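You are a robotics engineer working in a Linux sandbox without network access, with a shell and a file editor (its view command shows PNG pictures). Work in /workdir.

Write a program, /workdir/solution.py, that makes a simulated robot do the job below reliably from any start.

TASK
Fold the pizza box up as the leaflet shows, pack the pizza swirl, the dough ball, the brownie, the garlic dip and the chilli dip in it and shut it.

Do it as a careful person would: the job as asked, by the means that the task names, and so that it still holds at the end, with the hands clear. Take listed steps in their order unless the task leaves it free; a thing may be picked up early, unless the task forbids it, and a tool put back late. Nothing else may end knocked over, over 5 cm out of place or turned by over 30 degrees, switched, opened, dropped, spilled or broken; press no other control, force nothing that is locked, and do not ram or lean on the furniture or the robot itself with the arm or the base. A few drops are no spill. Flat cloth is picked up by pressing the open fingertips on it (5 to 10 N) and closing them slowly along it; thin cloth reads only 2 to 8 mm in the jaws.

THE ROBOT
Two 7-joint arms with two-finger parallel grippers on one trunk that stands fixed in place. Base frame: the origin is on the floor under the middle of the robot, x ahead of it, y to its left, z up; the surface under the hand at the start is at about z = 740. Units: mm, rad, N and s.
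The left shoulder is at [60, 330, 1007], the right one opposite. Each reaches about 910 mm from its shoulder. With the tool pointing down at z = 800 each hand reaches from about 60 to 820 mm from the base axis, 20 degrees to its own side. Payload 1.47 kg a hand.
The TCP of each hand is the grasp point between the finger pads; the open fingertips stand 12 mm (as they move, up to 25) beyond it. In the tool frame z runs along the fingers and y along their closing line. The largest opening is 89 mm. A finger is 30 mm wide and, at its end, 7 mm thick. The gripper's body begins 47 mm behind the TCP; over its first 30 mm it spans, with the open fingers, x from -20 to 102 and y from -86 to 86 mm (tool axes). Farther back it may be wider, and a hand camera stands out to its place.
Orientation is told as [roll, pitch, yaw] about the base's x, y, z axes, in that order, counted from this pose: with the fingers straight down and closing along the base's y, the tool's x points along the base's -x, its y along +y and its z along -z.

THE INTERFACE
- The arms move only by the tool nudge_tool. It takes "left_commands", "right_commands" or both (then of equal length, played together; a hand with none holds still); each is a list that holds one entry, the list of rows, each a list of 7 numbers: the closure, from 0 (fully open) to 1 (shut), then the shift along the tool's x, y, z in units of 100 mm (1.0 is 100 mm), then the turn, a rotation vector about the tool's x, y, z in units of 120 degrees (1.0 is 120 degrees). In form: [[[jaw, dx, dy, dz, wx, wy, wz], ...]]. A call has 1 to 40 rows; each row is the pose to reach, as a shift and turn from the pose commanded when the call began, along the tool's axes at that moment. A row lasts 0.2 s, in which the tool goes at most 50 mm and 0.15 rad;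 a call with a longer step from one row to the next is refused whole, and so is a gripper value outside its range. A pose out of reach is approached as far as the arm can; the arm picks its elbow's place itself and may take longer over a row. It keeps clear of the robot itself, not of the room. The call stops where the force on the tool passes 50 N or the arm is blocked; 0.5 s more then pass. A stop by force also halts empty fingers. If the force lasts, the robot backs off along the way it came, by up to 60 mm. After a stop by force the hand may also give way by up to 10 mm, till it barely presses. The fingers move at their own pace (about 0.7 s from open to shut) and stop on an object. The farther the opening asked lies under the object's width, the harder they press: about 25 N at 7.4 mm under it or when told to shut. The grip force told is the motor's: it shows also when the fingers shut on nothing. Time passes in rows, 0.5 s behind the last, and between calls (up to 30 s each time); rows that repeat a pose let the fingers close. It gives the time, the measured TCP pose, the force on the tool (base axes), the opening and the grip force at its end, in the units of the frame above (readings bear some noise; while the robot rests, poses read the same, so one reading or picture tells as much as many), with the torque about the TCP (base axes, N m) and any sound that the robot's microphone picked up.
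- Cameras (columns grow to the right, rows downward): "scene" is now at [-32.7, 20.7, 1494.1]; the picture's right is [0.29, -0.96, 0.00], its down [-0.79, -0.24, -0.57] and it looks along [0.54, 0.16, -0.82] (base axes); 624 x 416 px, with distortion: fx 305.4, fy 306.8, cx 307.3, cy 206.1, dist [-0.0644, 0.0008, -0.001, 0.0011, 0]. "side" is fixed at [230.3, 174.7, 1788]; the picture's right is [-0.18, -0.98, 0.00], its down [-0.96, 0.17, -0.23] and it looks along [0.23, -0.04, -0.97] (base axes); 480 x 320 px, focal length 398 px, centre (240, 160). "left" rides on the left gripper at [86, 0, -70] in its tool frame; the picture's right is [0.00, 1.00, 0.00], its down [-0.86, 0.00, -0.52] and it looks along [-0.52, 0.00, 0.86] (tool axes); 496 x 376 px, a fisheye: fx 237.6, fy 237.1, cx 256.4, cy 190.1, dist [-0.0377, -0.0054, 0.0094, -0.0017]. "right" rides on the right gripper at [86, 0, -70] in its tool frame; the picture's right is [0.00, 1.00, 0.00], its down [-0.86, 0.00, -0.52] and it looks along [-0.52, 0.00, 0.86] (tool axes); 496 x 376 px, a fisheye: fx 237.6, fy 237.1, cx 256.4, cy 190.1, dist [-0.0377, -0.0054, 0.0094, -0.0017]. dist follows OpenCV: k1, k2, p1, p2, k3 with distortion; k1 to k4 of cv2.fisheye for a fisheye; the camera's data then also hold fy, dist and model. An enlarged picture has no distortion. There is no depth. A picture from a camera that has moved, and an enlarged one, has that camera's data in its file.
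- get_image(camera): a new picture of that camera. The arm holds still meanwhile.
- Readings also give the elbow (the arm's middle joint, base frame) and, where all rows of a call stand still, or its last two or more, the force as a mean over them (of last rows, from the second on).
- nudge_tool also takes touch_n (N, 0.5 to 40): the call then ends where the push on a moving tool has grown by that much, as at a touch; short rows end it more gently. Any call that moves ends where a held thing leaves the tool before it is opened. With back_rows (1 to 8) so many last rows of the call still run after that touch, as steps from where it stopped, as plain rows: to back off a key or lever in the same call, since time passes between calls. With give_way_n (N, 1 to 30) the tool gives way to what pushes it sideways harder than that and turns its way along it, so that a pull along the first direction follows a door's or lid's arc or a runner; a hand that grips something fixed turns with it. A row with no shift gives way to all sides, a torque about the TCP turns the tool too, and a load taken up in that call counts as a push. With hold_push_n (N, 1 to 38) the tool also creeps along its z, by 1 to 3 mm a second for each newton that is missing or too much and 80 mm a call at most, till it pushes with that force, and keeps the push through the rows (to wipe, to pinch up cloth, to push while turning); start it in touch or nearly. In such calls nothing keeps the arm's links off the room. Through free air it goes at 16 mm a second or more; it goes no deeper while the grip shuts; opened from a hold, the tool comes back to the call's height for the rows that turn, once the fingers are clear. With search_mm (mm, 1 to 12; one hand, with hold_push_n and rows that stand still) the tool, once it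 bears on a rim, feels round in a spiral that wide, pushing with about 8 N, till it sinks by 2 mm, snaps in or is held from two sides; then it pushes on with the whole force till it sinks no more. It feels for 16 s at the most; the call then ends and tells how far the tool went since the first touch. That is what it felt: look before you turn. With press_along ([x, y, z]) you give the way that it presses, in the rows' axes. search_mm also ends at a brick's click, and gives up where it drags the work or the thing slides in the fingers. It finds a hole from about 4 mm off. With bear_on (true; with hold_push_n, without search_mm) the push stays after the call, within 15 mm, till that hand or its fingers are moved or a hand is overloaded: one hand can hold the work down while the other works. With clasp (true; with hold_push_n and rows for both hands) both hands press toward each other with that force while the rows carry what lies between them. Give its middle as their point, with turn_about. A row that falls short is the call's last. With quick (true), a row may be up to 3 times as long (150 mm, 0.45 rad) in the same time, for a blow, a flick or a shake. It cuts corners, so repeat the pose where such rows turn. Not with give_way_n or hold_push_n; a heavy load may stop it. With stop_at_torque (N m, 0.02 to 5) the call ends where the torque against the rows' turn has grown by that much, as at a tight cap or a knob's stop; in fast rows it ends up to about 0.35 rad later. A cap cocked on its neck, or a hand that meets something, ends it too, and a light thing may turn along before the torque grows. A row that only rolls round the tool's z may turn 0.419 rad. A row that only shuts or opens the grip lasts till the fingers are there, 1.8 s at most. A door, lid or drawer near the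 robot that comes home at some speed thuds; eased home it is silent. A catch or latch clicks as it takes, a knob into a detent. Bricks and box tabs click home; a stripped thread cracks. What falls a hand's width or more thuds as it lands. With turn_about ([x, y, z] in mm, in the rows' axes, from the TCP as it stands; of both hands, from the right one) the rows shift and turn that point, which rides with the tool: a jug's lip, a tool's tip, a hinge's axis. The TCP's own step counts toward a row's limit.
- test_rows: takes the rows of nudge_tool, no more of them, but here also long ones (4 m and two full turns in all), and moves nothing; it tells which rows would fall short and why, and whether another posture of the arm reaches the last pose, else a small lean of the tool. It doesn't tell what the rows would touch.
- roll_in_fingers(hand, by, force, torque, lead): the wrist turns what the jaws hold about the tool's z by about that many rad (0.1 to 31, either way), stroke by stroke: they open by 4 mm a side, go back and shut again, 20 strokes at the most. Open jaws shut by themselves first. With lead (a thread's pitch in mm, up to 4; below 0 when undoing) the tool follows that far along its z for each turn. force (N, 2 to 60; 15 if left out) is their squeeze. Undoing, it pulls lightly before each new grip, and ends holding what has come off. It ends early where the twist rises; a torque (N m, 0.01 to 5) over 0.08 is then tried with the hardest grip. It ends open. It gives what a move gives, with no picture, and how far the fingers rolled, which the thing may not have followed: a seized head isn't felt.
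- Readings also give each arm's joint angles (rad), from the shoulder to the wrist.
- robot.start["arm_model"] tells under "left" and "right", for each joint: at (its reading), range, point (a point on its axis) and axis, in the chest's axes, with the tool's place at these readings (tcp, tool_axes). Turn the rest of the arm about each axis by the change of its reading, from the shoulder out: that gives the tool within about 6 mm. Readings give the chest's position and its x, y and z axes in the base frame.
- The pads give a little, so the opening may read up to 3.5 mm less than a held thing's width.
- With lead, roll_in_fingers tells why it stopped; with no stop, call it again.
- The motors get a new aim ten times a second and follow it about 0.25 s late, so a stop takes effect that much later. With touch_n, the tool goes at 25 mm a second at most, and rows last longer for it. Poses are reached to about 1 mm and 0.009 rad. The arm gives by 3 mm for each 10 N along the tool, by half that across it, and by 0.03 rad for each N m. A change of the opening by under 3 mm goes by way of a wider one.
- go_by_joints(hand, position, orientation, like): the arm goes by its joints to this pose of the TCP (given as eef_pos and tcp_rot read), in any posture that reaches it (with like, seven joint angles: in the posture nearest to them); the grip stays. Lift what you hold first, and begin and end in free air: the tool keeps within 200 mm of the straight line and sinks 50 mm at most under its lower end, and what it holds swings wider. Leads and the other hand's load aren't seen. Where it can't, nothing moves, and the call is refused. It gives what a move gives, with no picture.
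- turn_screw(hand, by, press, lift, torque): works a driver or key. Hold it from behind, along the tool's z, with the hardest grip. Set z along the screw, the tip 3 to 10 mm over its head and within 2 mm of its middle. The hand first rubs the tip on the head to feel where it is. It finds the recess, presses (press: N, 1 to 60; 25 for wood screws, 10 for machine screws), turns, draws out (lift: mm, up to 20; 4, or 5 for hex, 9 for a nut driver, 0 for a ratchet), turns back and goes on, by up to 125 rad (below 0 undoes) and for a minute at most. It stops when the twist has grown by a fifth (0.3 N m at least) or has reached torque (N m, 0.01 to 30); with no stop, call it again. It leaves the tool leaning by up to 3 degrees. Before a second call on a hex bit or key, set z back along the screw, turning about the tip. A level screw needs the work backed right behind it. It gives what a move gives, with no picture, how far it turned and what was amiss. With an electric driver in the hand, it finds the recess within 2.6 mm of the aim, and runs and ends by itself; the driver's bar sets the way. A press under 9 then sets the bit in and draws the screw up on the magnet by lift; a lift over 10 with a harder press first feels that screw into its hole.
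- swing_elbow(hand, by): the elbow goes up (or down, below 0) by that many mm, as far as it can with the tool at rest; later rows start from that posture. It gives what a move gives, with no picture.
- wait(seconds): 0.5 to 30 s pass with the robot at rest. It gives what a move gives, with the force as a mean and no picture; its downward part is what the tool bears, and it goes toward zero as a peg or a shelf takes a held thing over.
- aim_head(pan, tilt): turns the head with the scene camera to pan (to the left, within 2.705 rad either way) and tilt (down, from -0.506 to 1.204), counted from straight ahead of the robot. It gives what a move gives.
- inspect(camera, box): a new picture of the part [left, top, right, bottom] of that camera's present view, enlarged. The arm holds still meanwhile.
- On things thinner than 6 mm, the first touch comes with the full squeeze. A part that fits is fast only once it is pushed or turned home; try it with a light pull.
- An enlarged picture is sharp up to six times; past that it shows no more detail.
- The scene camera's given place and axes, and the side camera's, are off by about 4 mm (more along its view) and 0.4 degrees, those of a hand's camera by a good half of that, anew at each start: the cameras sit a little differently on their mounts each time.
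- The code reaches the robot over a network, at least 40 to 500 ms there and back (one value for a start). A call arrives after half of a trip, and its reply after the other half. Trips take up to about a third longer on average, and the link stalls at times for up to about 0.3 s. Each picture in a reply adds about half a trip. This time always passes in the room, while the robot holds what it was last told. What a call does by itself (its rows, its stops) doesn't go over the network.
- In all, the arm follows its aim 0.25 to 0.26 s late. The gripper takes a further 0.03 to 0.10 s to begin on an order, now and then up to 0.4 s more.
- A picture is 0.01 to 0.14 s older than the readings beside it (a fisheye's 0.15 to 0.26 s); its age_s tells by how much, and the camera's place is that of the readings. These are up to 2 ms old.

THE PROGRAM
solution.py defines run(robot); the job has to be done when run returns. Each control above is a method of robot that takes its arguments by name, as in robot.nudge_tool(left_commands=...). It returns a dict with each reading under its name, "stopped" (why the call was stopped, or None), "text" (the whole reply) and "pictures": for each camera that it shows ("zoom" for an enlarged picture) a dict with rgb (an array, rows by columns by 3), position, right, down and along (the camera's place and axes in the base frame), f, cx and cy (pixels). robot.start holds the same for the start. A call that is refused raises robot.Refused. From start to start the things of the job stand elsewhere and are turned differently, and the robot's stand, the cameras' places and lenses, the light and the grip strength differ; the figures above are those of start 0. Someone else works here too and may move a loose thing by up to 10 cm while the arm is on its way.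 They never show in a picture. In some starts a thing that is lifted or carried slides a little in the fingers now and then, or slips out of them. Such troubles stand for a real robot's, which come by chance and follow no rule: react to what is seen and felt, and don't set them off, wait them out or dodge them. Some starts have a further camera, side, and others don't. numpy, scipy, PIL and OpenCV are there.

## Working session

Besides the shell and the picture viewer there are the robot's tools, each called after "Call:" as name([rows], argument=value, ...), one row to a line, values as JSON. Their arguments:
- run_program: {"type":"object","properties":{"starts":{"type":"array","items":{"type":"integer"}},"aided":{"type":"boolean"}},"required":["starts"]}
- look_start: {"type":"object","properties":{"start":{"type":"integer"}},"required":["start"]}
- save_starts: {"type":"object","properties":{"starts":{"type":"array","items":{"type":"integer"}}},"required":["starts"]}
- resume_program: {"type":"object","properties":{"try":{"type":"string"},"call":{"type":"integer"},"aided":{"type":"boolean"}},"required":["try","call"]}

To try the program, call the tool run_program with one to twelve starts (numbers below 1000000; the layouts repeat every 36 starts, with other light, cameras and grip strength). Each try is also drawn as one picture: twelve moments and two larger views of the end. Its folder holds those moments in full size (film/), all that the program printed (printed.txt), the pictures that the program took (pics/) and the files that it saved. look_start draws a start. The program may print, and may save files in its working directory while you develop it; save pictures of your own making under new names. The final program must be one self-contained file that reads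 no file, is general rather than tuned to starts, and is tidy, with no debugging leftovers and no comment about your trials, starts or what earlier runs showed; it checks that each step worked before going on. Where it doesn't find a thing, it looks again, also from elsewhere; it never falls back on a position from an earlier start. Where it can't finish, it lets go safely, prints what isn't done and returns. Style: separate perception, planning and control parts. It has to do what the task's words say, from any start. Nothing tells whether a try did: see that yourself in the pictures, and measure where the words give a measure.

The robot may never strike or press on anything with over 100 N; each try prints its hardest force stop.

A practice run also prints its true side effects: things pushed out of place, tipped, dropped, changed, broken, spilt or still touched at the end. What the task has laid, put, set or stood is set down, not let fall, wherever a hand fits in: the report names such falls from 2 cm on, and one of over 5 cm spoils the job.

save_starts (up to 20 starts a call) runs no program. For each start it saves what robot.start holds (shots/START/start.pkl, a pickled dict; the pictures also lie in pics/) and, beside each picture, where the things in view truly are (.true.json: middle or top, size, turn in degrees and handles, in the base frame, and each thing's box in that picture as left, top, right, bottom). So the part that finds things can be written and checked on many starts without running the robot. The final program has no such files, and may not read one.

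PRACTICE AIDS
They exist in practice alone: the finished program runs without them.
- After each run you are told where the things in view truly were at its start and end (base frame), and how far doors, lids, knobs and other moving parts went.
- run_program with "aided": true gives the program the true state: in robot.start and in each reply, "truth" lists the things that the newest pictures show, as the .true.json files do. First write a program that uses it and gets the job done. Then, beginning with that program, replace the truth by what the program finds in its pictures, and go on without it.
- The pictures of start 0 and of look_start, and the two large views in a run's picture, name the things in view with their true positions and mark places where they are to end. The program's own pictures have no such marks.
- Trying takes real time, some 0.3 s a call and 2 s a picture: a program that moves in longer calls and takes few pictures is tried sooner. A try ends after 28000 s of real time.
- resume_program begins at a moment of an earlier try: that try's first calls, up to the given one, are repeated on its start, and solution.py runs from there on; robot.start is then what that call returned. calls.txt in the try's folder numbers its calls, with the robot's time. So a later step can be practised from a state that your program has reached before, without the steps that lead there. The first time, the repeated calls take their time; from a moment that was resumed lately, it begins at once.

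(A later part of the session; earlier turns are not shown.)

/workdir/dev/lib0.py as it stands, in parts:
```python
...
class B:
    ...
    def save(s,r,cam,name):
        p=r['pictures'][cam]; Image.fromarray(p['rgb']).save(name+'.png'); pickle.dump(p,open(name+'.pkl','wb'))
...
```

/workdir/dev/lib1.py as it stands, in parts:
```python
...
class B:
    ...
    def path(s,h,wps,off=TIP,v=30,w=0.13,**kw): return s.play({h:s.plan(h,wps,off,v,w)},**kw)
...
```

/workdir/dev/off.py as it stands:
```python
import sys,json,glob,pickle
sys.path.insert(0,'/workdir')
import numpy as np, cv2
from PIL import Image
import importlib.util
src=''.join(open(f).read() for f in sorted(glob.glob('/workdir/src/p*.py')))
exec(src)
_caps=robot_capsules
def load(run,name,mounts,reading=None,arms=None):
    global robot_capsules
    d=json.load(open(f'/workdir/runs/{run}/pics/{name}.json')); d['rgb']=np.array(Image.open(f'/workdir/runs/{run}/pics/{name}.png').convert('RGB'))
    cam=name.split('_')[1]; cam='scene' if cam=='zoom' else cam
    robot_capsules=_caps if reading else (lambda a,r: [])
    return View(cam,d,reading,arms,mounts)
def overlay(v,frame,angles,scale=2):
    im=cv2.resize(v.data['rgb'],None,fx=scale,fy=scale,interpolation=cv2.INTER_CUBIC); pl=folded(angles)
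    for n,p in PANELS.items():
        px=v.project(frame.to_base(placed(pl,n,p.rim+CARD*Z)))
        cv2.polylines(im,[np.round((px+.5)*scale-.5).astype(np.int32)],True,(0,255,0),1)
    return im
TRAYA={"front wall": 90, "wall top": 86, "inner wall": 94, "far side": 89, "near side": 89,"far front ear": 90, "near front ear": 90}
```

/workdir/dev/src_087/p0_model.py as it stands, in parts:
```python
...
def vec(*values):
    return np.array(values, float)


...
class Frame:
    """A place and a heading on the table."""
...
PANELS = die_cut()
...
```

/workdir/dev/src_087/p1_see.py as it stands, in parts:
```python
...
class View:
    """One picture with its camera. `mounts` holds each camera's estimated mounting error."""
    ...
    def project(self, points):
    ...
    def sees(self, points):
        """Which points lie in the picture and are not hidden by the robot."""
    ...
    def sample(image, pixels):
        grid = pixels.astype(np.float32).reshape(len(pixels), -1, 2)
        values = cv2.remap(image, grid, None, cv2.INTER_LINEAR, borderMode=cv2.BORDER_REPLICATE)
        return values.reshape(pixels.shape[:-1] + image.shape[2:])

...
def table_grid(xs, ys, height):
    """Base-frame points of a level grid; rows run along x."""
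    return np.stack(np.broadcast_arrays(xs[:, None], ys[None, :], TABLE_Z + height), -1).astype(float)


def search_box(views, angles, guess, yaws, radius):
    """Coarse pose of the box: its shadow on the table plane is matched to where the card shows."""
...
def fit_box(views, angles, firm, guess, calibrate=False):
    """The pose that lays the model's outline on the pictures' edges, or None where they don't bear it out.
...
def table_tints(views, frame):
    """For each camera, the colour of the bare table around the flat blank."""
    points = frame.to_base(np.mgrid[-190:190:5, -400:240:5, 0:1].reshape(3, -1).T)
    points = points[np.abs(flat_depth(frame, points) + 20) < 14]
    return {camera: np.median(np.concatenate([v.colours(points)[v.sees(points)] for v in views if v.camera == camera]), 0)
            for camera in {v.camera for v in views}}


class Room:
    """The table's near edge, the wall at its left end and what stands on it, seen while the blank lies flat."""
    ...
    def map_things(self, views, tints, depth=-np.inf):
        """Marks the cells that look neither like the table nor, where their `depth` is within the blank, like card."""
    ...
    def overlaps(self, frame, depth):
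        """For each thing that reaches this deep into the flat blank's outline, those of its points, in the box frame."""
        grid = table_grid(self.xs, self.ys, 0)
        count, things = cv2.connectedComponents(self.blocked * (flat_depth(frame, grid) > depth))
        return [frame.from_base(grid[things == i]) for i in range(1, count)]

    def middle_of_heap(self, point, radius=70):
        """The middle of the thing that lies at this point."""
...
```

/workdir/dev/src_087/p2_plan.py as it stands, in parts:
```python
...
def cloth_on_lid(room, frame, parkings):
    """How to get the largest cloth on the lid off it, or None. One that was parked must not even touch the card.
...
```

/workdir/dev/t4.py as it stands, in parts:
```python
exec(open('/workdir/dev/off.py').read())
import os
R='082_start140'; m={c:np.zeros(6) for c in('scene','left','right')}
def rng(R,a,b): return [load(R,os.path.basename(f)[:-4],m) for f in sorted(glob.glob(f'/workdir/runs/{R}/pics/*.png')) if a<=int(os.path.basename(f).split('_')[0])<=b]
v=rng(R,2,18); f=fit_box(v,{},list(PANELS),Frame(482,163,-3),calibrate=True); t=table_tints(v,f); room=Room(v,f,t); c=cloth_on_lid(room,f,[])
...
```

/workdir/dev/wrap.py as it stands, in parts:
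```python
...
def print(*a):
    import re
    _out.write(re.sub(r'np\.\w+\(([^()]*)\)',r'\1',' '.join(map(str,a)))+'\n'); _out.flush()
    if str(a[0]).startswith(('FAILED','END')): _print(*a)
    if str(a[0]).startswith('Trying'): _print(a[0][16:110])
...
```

View /workdir/v1.png

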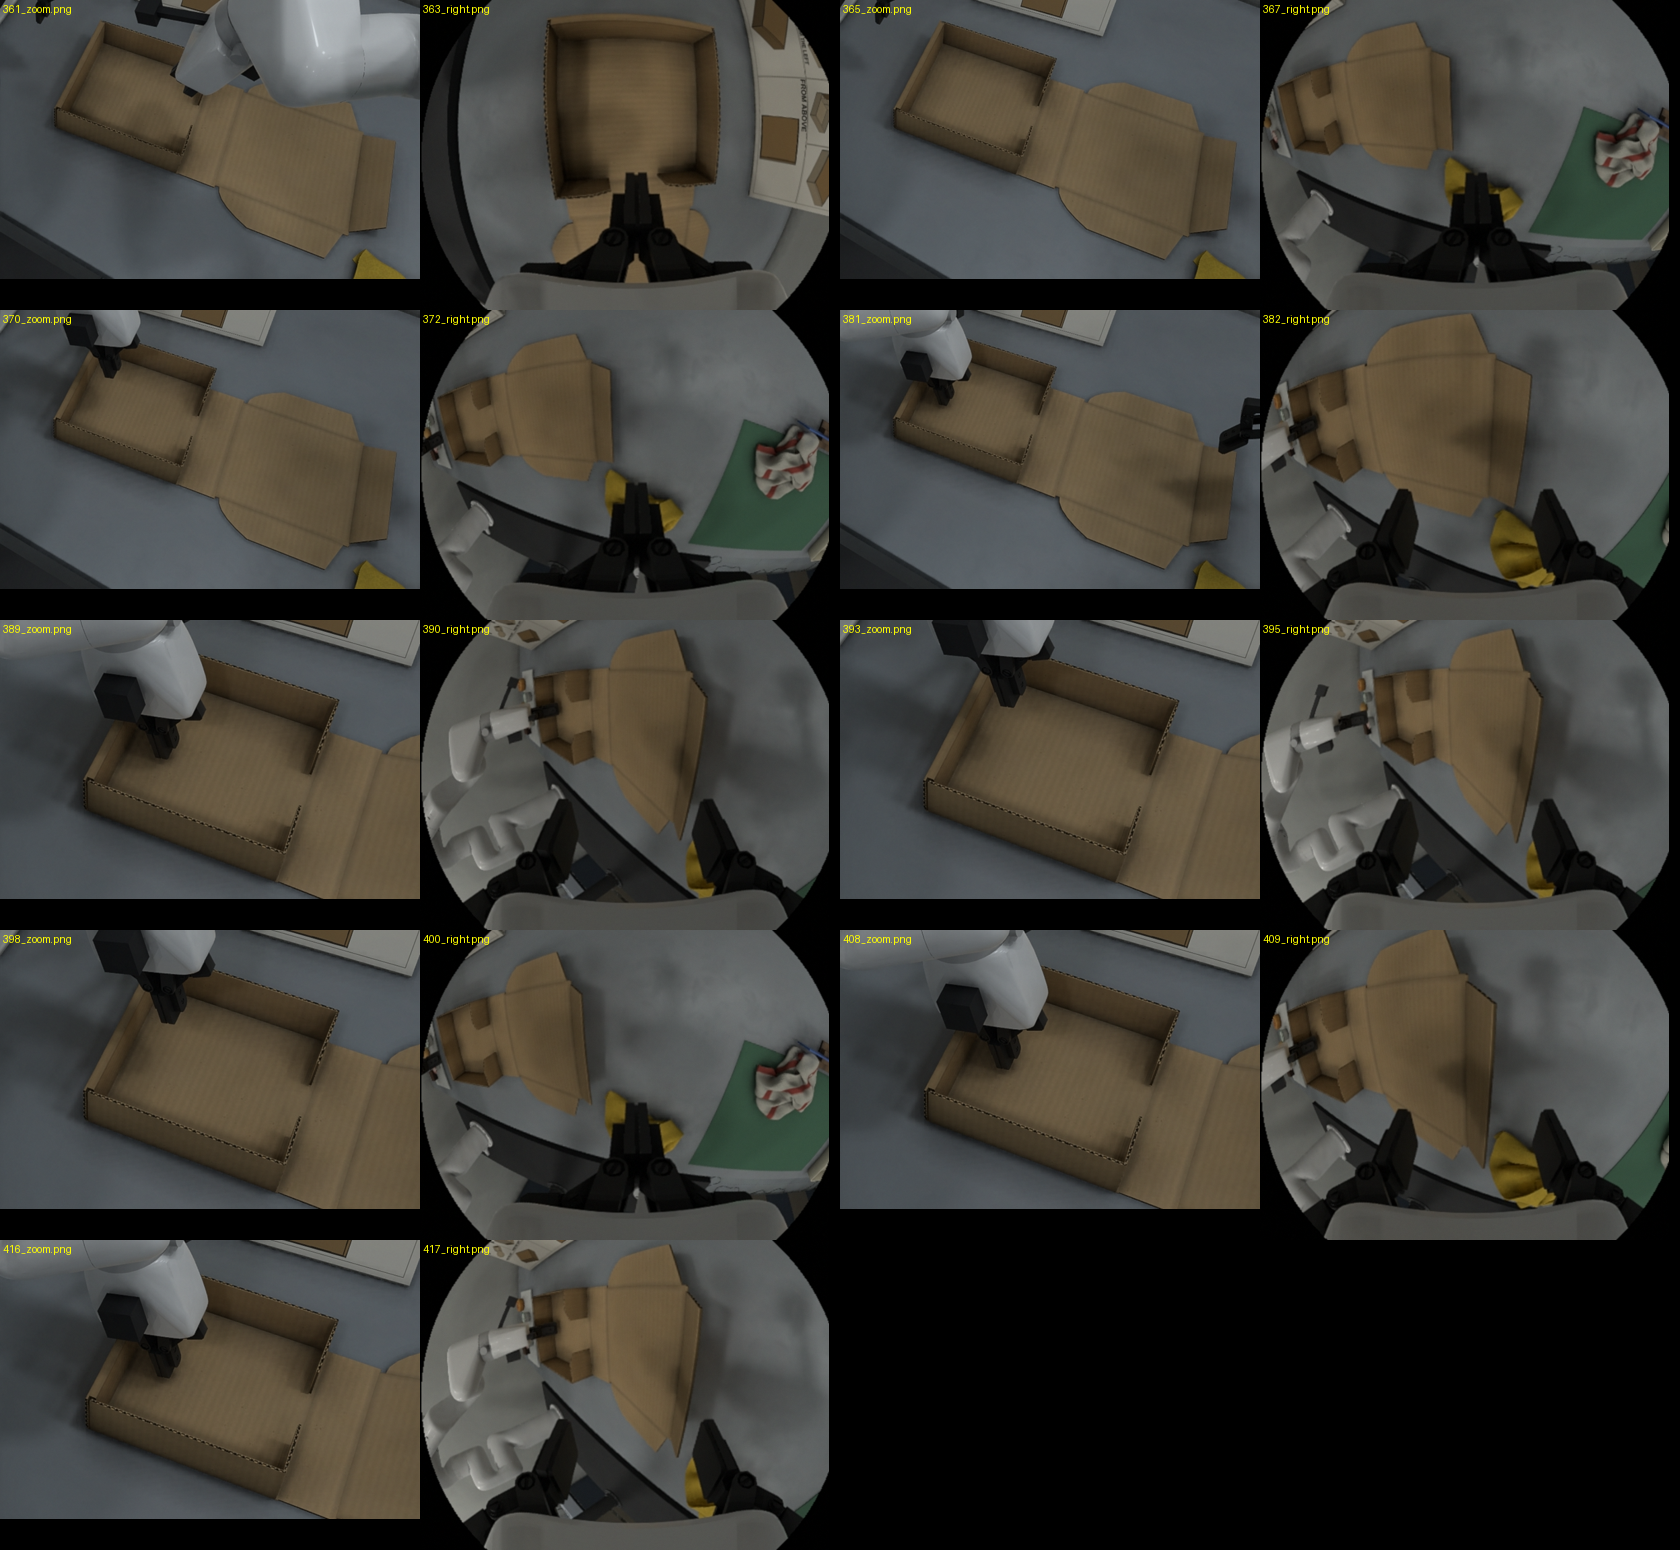

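View /workdir/v2.png

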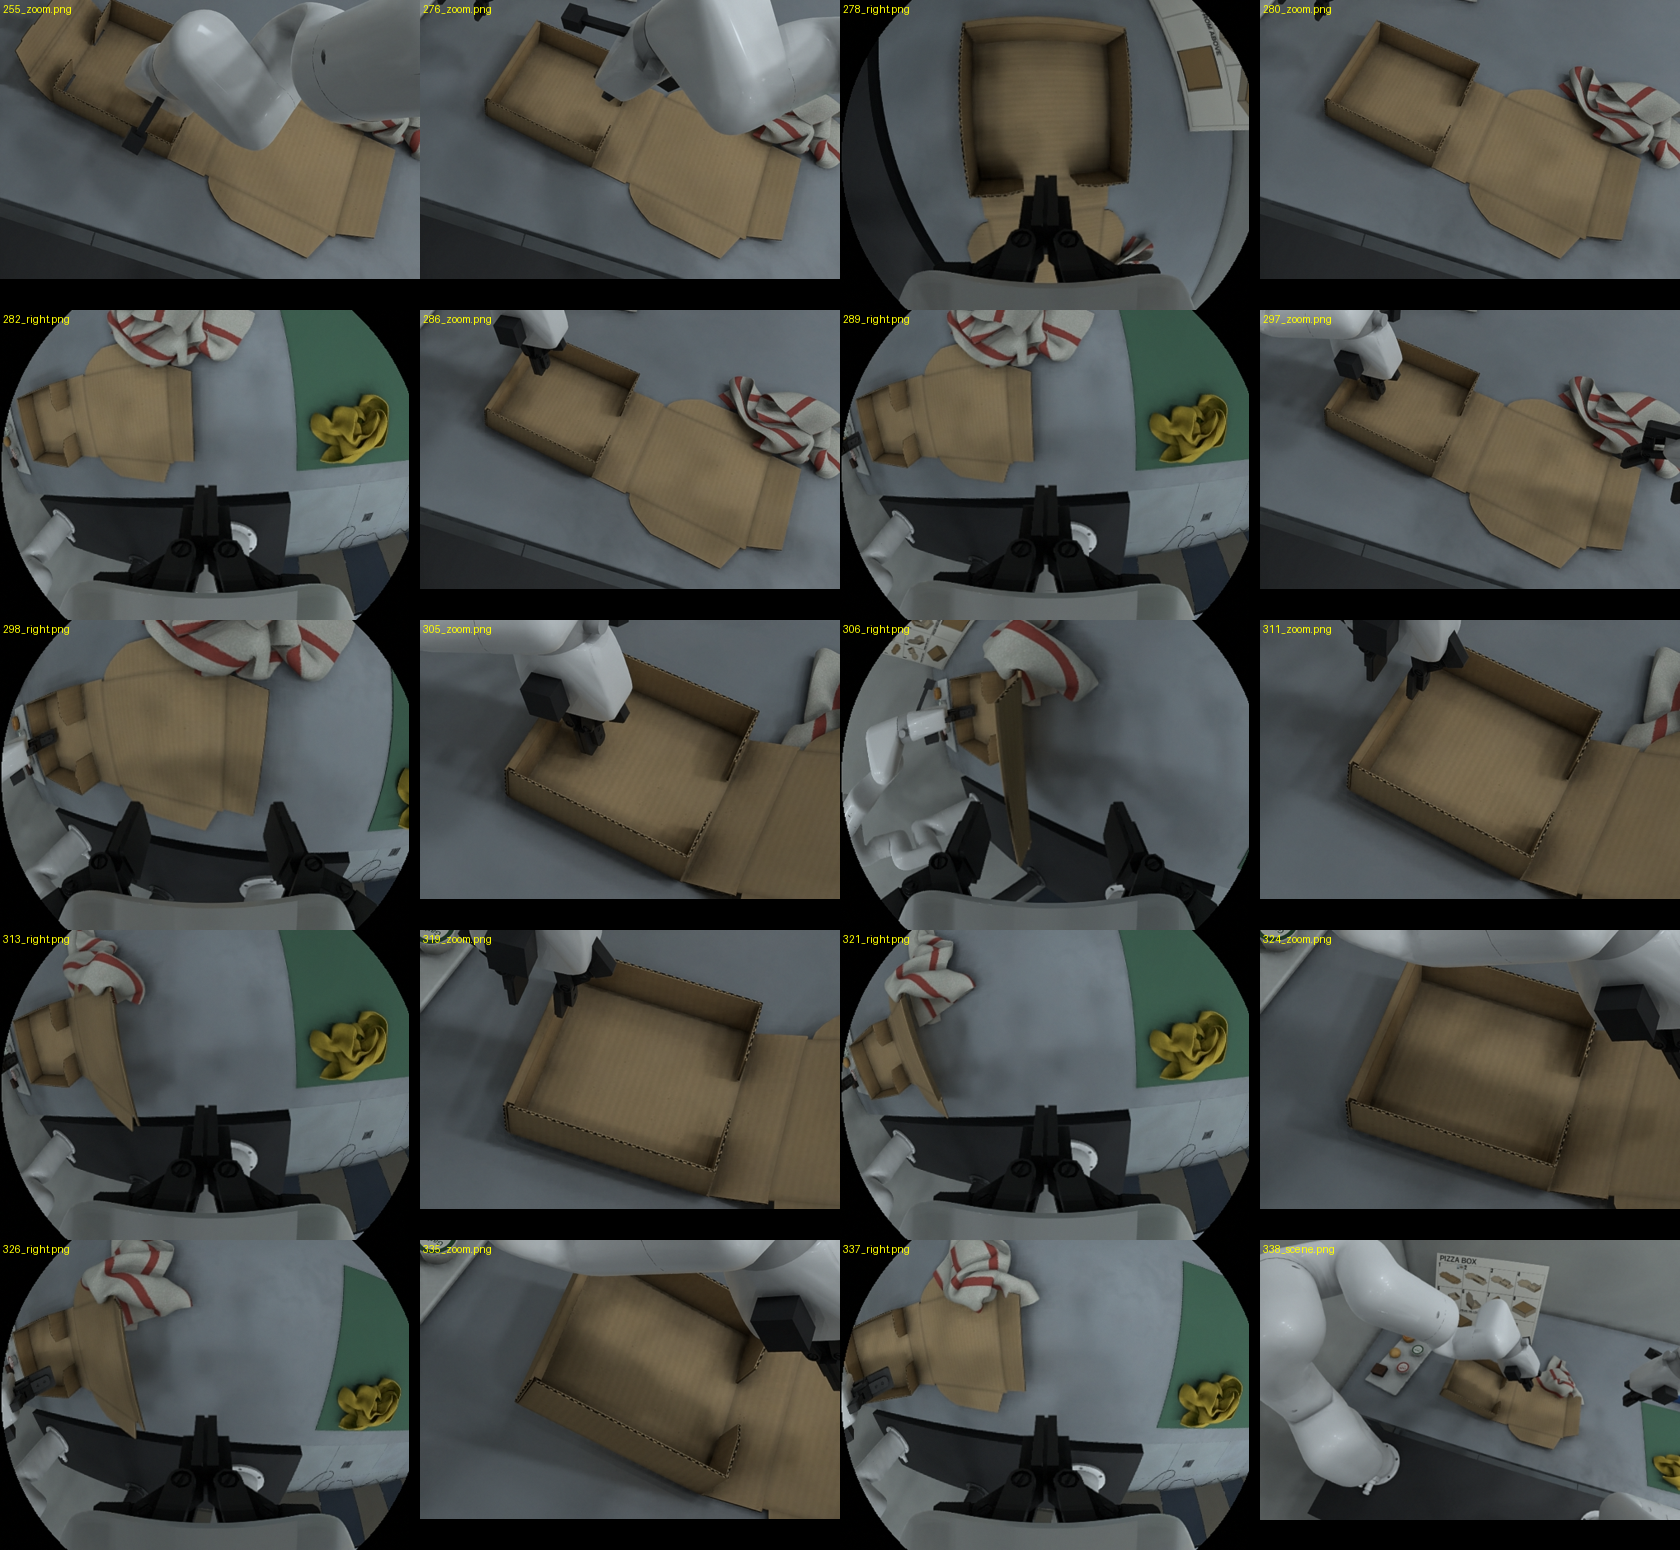

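View /workdir/v3.png

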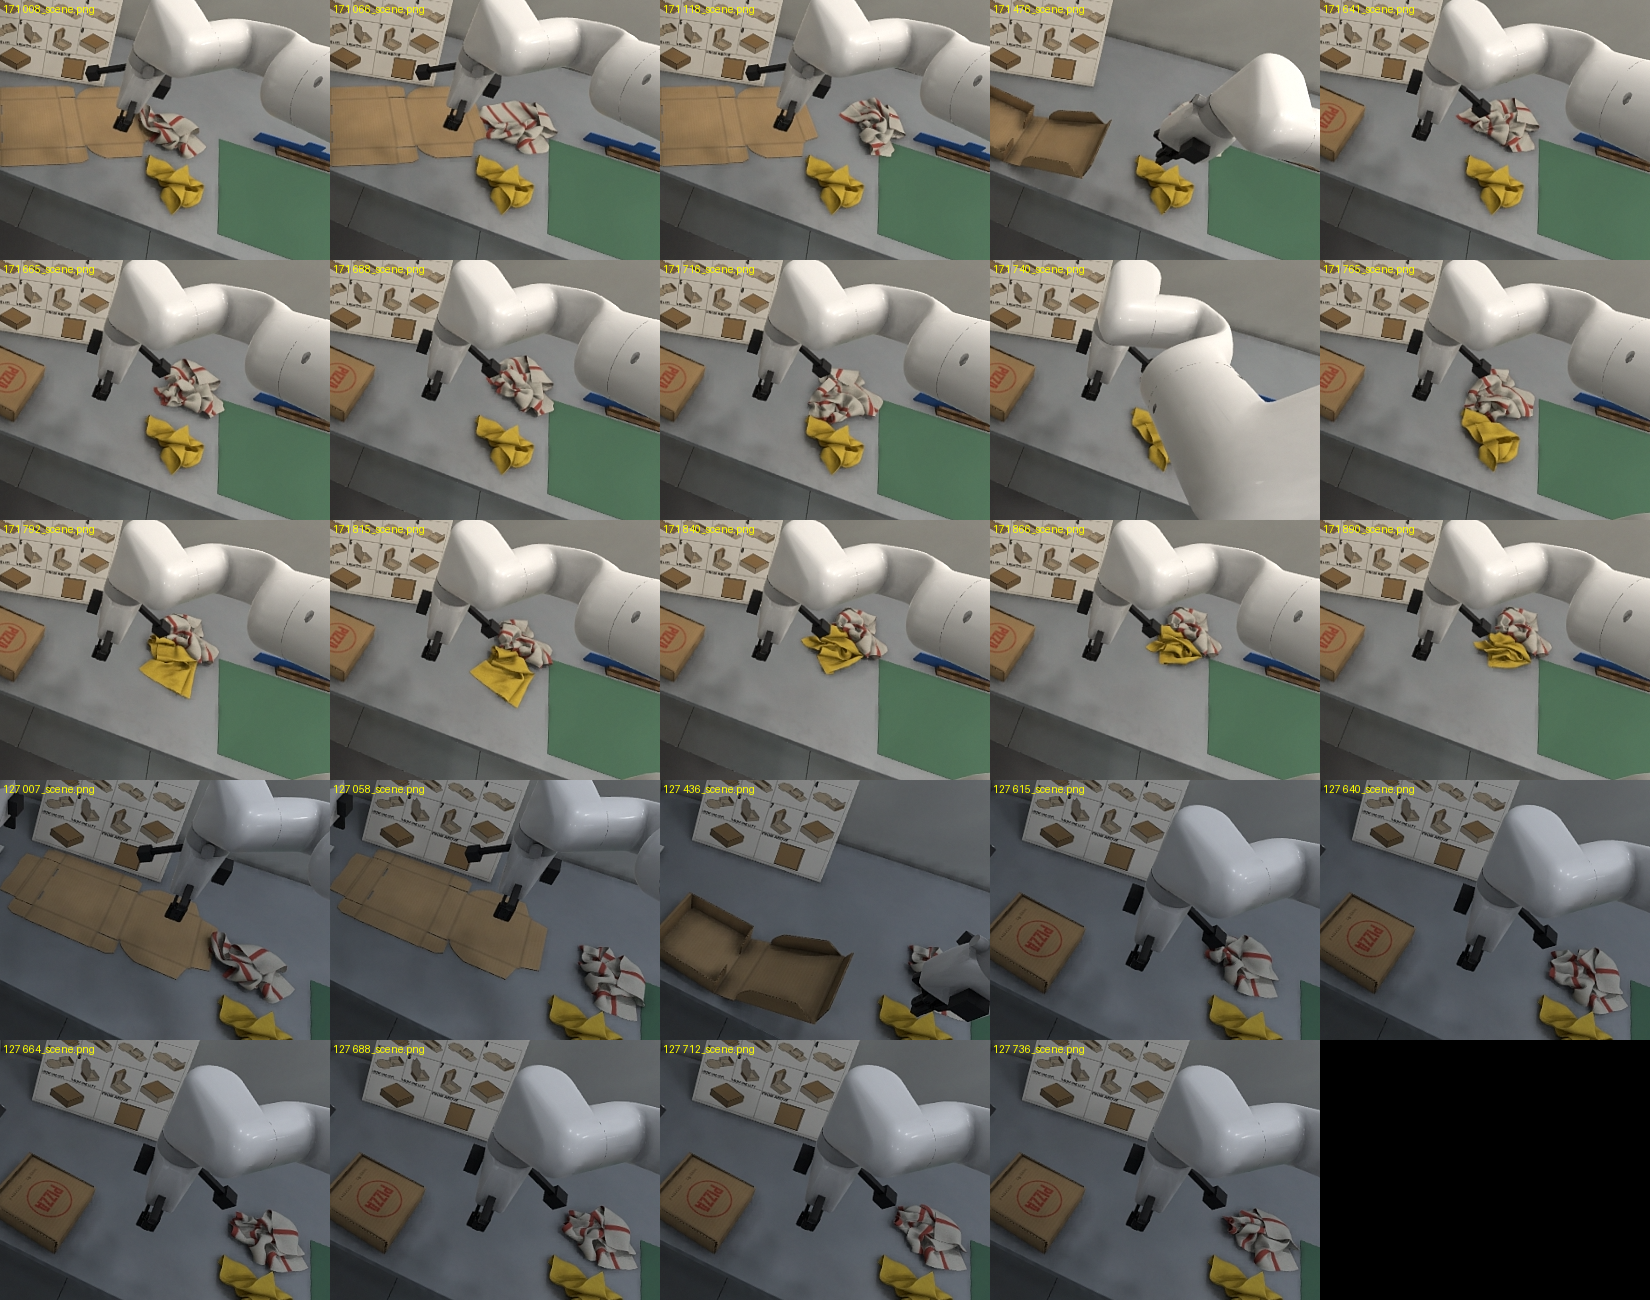

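```bash
cd /workdir; cat > dev/t5.py <<'EOF'
exec(open('/workdir/dev/off.py').read())
import os
from multiprocessing import Pool
def one(s):
    R=f'087_start{s}'; m={c:np.zeros(6) for c in('scene','left','right')}
    names=[os.path.basename(f)[:-4] for f in sorted(glob.glob(f'/workdir/runs/{R}/pics/*.png'))]
    kinds=[n.split('_')[1] for n in names]; groups=[]; i=3
    while i<len(names)-8:
        if kinds[i:i+9]==['left','right','scene']*3 and all(int(names[i+k+2][:3])-int(names[i+k][:3])==2 for k in (0,3,6)): groups.append(names[i:i+9]); i+=9
        else: i+=1
    out=[];ims=[];P=[];f=None
    for g in groups[:6]:
        v=[load(R,n,m) for n in g]; early=int(g[0][:3])<300; pts=[]
        if early:
            if f is None: f=search_box(v,{},Frame(450,100,0),np.arange(-40,41,4),300)
            f=fit_box(v,{},list(PANELS),f,calibrate=True) or fit_box(v,{},list(PANELS),search_box(v,{},f,f.yaw+np.arange(-21,22,3),100),calibrate=True)
            t=table_tints(v,f); room=Room(v,f,t); c=cloth_on_lid(room,f,P)
            out.append(f'{s} {g[0]} frame {vec(f.x,f.y,f.yaw).round()} overlaps {[(len(o),o.mean(0)[:2].round().tolist(),round(o[:,1].min())) for o in room.overlaps(f,3)]} {c and ([x[:2].round().tolist() for x in c.parking[:3]],c.hold is not None)}')
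            if c: P.append(c.parking); pts=[c.parking.home]
        else:
            room.map_things(v,t)
            try: mid=room.middle_of_heap(P[-1].goal); pts=[mid]
            except Trouble: mid=vec(0,0,0)
            out.append(f'{s} {g[0]} middle {mid.round()} err {(mid-P[-1].home).round()}')
        grid=table_grid(room.xs,room.ys,0)
        st=np.array([np.where(x.sees(grid)[...,None],View.sample(x.data['rgb'].astype(np.float32),x.project(grid)),np.nan) for x in v if x.camera=='right'])
        im=np.nan_to_num(np.nanmedian(st,0)).astype(np.uint8); im=cv2.resize(im,None,fx=2,fy=2)
        cs,_=cv2.findContours(cv2.resize(room.blocked,None,fx=2,fy=2,interpolation=0),cv2.RETR_LIST,1); cv2.drawContours(im,cs,-1,(255,0,255),1)
        for p in pts: cv2.circle(im,(int((p[1]+600)/2),int((p[0]-80)/2)),3,(0,255,0),-1)
        im=np.ascontiguousarray(im[20:360,20:320][::-1,::-1]); cv2.putText(im,f'{s} {g[0]}',(3,12),0,.45,(255,255,0)); ims.append(im)
    return out,ims
import warnings; warnings.simplefilter('ignore')
with Pool(7) as p: res=p.map(one,[121,171,127,175,170,129,176])
ims=[]
for o,i in res: print('\n'.join(o)); ims+=i[:4]
ims+=[ims[0]*0]*(-len(ims)%6)
Image.fromarray(np.vstack([np.hstack(ims[i:i+6]) for i in range(0,len(ims),6)])).save('v.png')
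EOF
time OMP_NUM_THREADS=1 python dev/t5.py; sed -n '/^Needs/,/^def choose_place/p' src/p2_plan.py
```

```text
Needs = namedtuple("Needs", "clear borne off_edge wrists hold")

TRAY = ["floor", "back wall", "lid", "flap", "far wing", "near wing"]
DRAG_SPOTS = {"left": pose((0, 122, CARD), -180, (0, 15)), "right": pose((0, -123, CARD), -180, (0, -8))}
PULL_GRIP = pose((0, 93.3, 22), -180, opening=5)


def needs_of(panels, hold, poses, clear=(), borne=(), off_edge=()):
    """What a step asks of the box's place.

    These `panels` and the `clear` points keep off other things, the `borne` points lie over the table,
    the `off_edge` points lie well on or well off it, and the hands reach these `poses` and can press for the `hold`.
    """
    rim = np.concatenate([PANELS[name].rim + 4 * PANELS[name].normal for name in panels])
    rim = np.r_[rim[flat_depth(Frame(), rim) < 0][::6], line((-100, 105, 0), (100, 105, 0))]
    within = np.mgrid[-60:61:60, -330:91:60, 0:1].reshape(3, -1).T
    wrists = {hand: np.array([body_of(p, WRIST) for p in poses.get(hand, []) + [hold.spot] * (hand == hold.hand)])
              for hand in HANDS}
    borne = np.vstack([(-60, 90, 0), (-60, -90, 0), hold.spot[:3] - 20 * X, *borne])
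    return Needs(np.vstack([rim, within, *clear]), borne, np.reshape(off_edge, (-1, 3)), wrists, hold)


def crease_needs(crease, panels, room, breadth=45):
    """For folding a panel: the hand wants `room` beyond its edge, over this `breadth` to either side."""
    edge, across = crease.hinge + crease.length * crease.out, np.cross(Z, crease.out)
    beyond = edge + room * crease.out
    return needs_of(panels, crease.hold, {crease.hand: [crease.beside(9, 5), crease.behind(crease.over)]},
                    [line(beyond - breadth * across, beyond + breadth * across)],
                    off_edge=line(edge - 15 * across, edge + 15 * across))


def ear_needs(name):
    hold, (down, inward, _) = EARS[name], ear_path(name)
    around = [down[1][:3] + 40 * turn(Z, a) @ X for a in range(0, 360, 45)] + [body_of(down[1], 70 * X)]
    return needs_of(PANELS, hold, {OTHER[hold.hand]: down + inward[::6]}, around)


def front_needs():
    catch, roll = front_roll_path()
    return needs_of(PANELS, TRAY_BY_RIGHT, {"left": [INNER_WALL.beside(9, 5)] + catch + roll[::2], "right": [ON_FRONT_WALL]},
                    [line((-25, 235, 0), (25, 235, 0))], [ON_FRONT_WALL[:3] - 15 * X])


def packing_needs():
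    over_near_slot = pose((-52, 32, 0), -180, (-15, 0))
    return needs_of(TRAY, TRAY_BY_LEFT, {"left": FLAP_TUCKING + [BEFORE_FRONT_WALL, over_near_slot],
                                         "right": LID_LOWERING + [under_lid(20), under_lid(90)]},
                    [line((-40, 150, 0), (40, 150, 0))], [(-100, 96, 0), (-100, -96, 0)])


def leeway(room, arms, needs, origins, yaw, misses):
    """For boxes at these origins, the least room in mm that any of the needs has to spare.

    Each of the `misses`, poses that a hand has failed to reach, asks for more to spare in reach.
    """
    def at(points):
        return origins[:, None] + points @ turn(Z, yaw).T

    from_edge = room.inland(at(needs.off_edge))
    spare = [np.minimum(gap, 3 * gap + 14) for gap in (room.clearance(at(needs.clear)), room.inland(at(needs.borne)))]
    spare.append(np.maximum(from_edge - 22, -10 - from_edge))
    lever = np.linalg.norm((at(needs.hold.spot[:3]) - arms[needs.hold.hand].shoulder)[..., :2], axis=-1)
    spare.append(0.3 * (FIRM_REACH - lever))
    for hand, wrists in needs.wrists.items():
        wrists = at(wrists)
        own, other = (np.linalg.norm((wrists - arms[h].shoulder)[..., :2], axis=-1) for h in (hand, OTHER[hand]))
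        reach = np.min([REACH - own, own - NEAREST, other - 185, wrists[..., 0] - 155], 0)
        spare += [(reach - 50 * misses) / (1 + misses), room.wall - 72 - wrists[..., 1]]
    return np.concatenate(spare, axis=1).min(1, initial=3 * (16 - abs(yaw)))


def choose_place(room, arms, needs, now, misses):
multiprocessing.pool.RemoteTraceback: 
"""
Traceback (most recent call last):
  File "/workdir/dev/t5.py", line 22, in one
    try: mid=room.middle_of_heap(P[-1].goal); pts=[mid]
                                 ~^^^^
IndexError: list index out of range
"""

The above exception was the direct cause of the following exception:

Traceback (most recent call last):
  File "/workdir/dev/t5.py", line 33, in <module>
    with Pool(7) as p: res=p.map(one,[121,171,127,175,170,129,176])
                           ~~~~~^^^^^^^^^^^^^^^^^^^^^^^^^^^^^^^^^^^
IndexError: list index out of range

real	0m20.002s
user	0m36.527s
sys	0m1.591s
```

View /workdir/v.png

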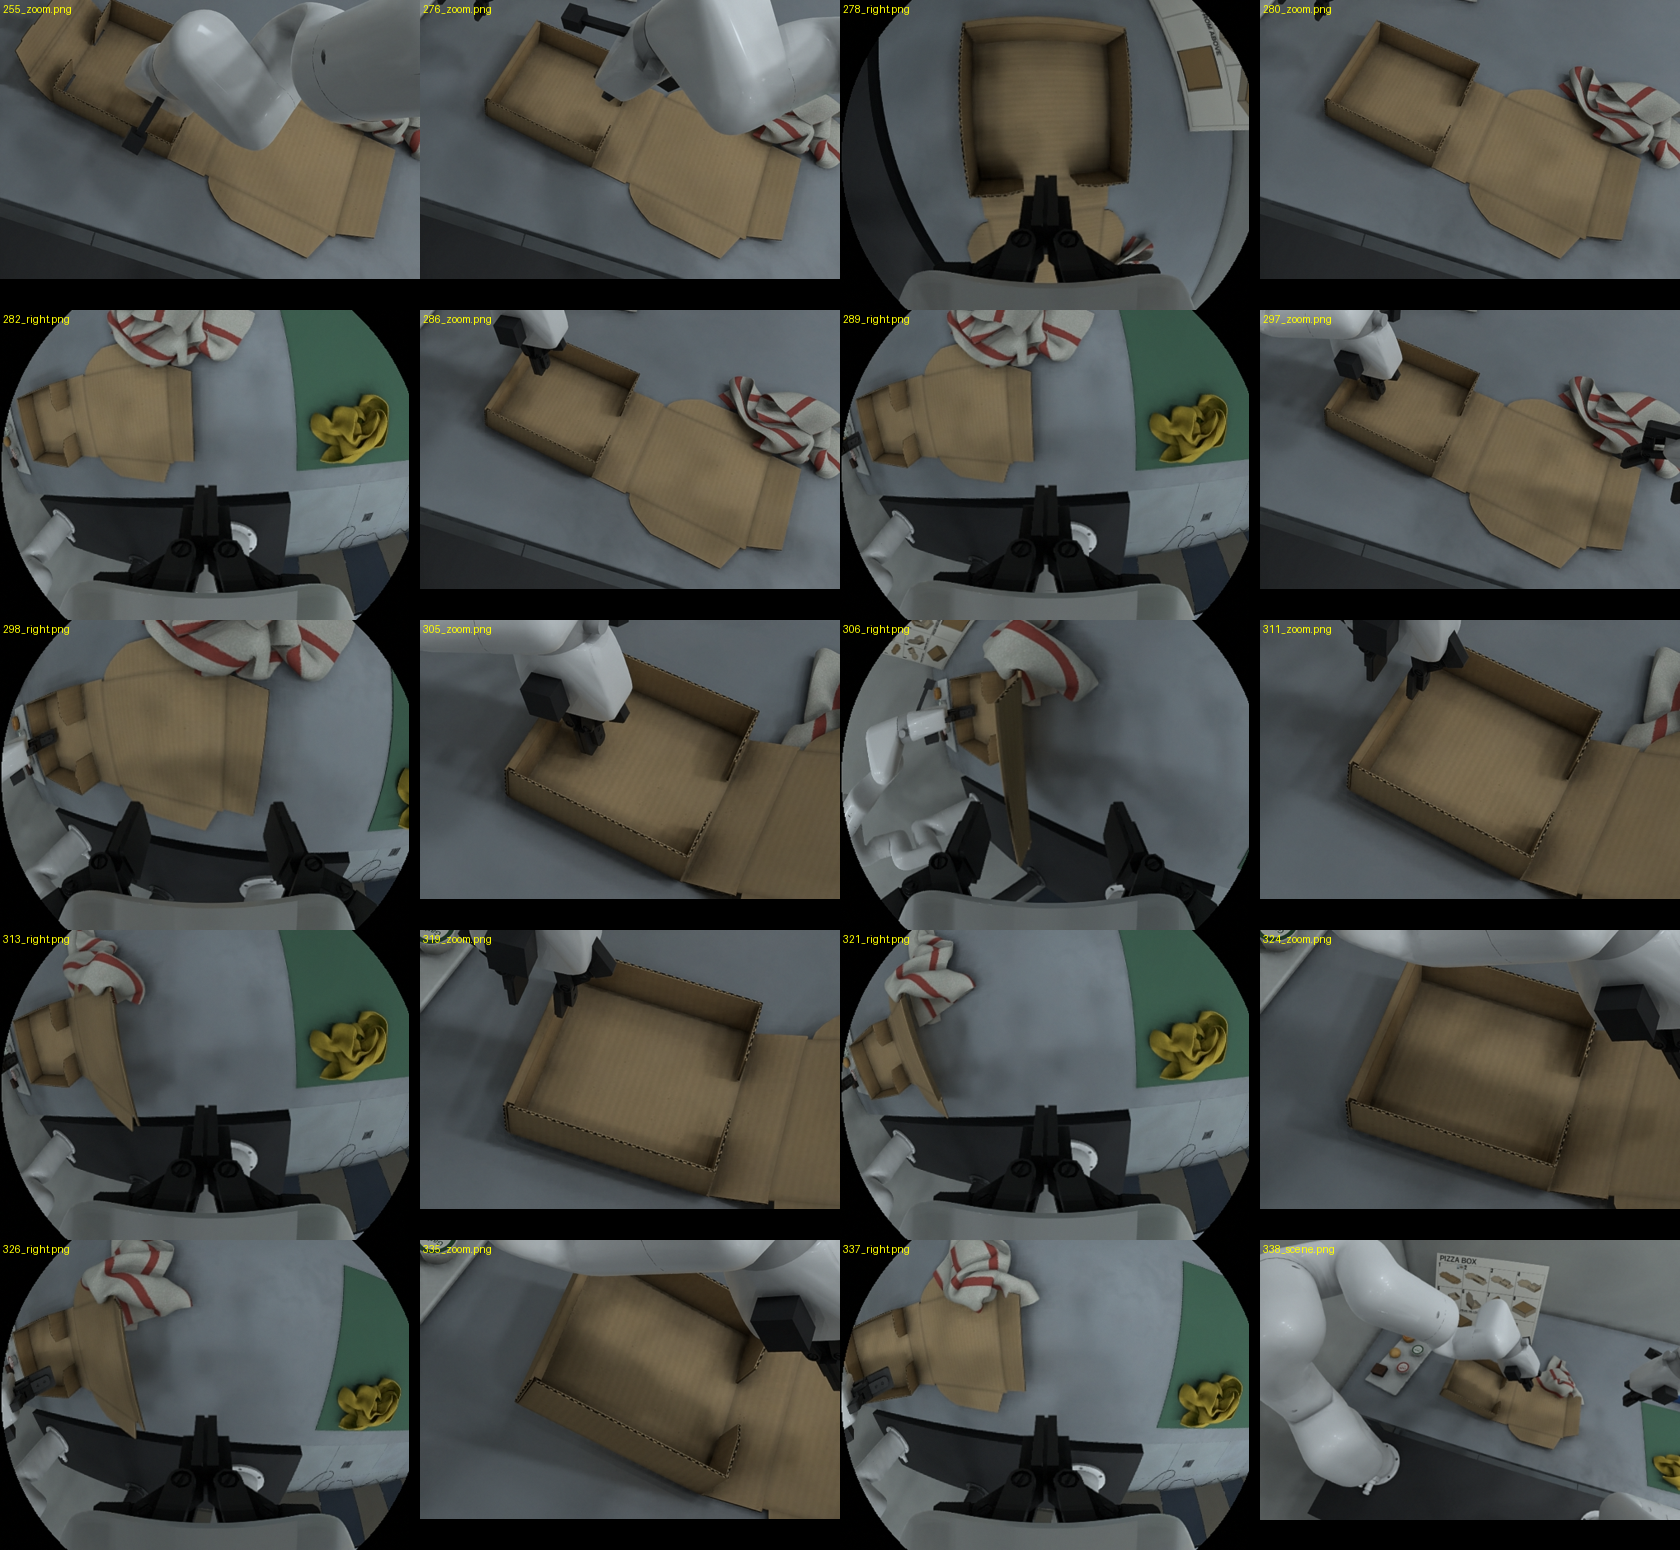

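```bash
cd /workdir; sed -i 's/            room.map_things(v,t)/            room.map_things(v,t); P=P or [Parking(*[f.to_base(vec(40,-420,0))]*3,0)]/' dev/t5.py; time OMP_NUM_THREADS=1 python dev/t5.py && cp v.png v4.png
```

```text
121 008_left frame [414.  50. -13.] overlaps [(259, [24.0, -350.0], -377), (27, [118.0, -305.0], -314)] ([[303.0, -523.0], [342.0, -354.0], [332.0, -352.0]], True)
121 077_left frame [423.  48. -12.] overlaps [(40, [110.0, -306.0], -318)] ([[458.0, -465.0], [487.0, -324.0], [510.0, -329.0]], False)
171 006_left frame [468. 182.  25.] overlaps [(230, [-10.0, -361.0], -377)] ([[691.0, -328.0], [629.0, -196.0], [611.0, -205.0]], False)
171 064_left frame [468. 181.  25.] overlaps [(11, [-60.0, -373.0], -377), (8, [-1.0, -375.0], -377)] ([[691.0, -328.0], [629.0, -196.0], [611.0, -205.0]], False)
171 116_left frame [469. 181.  25.] overlaps [] None
171 631_left middle [ 644. -214.  740.] err [34. -9.  0.]
171 655_left middle [ 620. -254.  740.] err [  9. -49.   0.]
171 678_left middle [ 648. -258.  740.] err [ 38. -53.   0.]
127 005_left frame [617. 192.  -1.] overlaps [(15, [34.0, -372.0], -376)] ([[631.0, -339.0], [631.0, -258.0], [608.0, -258.0]], False)
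127 056_left frame [617. 193.  -1.] overlaps [] None
127 604_left middle [ 637. -263.  740.] err [29. -5.  0.]
127 630_left middle [ 595. -294.  740.] err [-13. -36.   0.]
127 654_left middle [ 591. -303.  740.] err [-17. -46.   0.]
127 678_left middle [ 598. -308.  740.] err [-10. -50.   0.]
175 006_left frame [373. 210.  -1.] overlaps [(4, [12.0, -374.0], -374)] None
175 060_left frame [373. 210.  -1.] overlaps [] None
175 609_left middle [ 418. -252.  740.] err [ 13. -42.   0.]
175 634_left middle [ 490. -228.  740.] err [ 85. -18.   0.]
175 657_left middle [ 396. -245.  740.] err [ -9. -34.   0.]
170 006_left frame [419. 113.  11.] overlaps [(2, [-45.0, -376.0], -376), (55, [48.0, -367.0], -376)] ([[547.0, -415.0], [528.0, -315.0], [507.0, -319.0]], False)
170 059_left frame [418. 113.  11.] overlaps [] None
170 542_left middle [ 526. -306.  740.] err [18. 13.  0.]
170 565_left middle [ 466. -312.  740.] err [-41.   7.   0.]
129 007_left frame [412. 178.  23.] overlaps [(240, [14.0, -360.0], -377)] ([[632.0, -336.0], [576.0, -202.0], [561.0, -208.0]], False)
129 065_left frame [413. 178.  22.] overlaps [] None
129 611_left middle [ 576. -199.  740.] err [15.  9.  0.]
176 006_left frame [482. 164.  -3.] overlaps [(15, [-76.0, -340.0], -356), (449, [39.0, -334.0], -377)] ([[488.0, -455.0], [500.0, -222.0], [497.0, -222.0]], True)
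176 074_left frame [492. 160.  -3.] overlaps [(6, [-78.0, -339.0], -349), (394, [20.0, -345.0], -377)] ([[488.0, -455.0], [500.0, -222.0], [497.0, -222.0]], True)
176 136_left frame [493. 161.  -3.] overlaps [(1, [-82.0, -333.0], -333)] None
real	0m20.900s
user	0m38.014s
sys	0m1.263s
```

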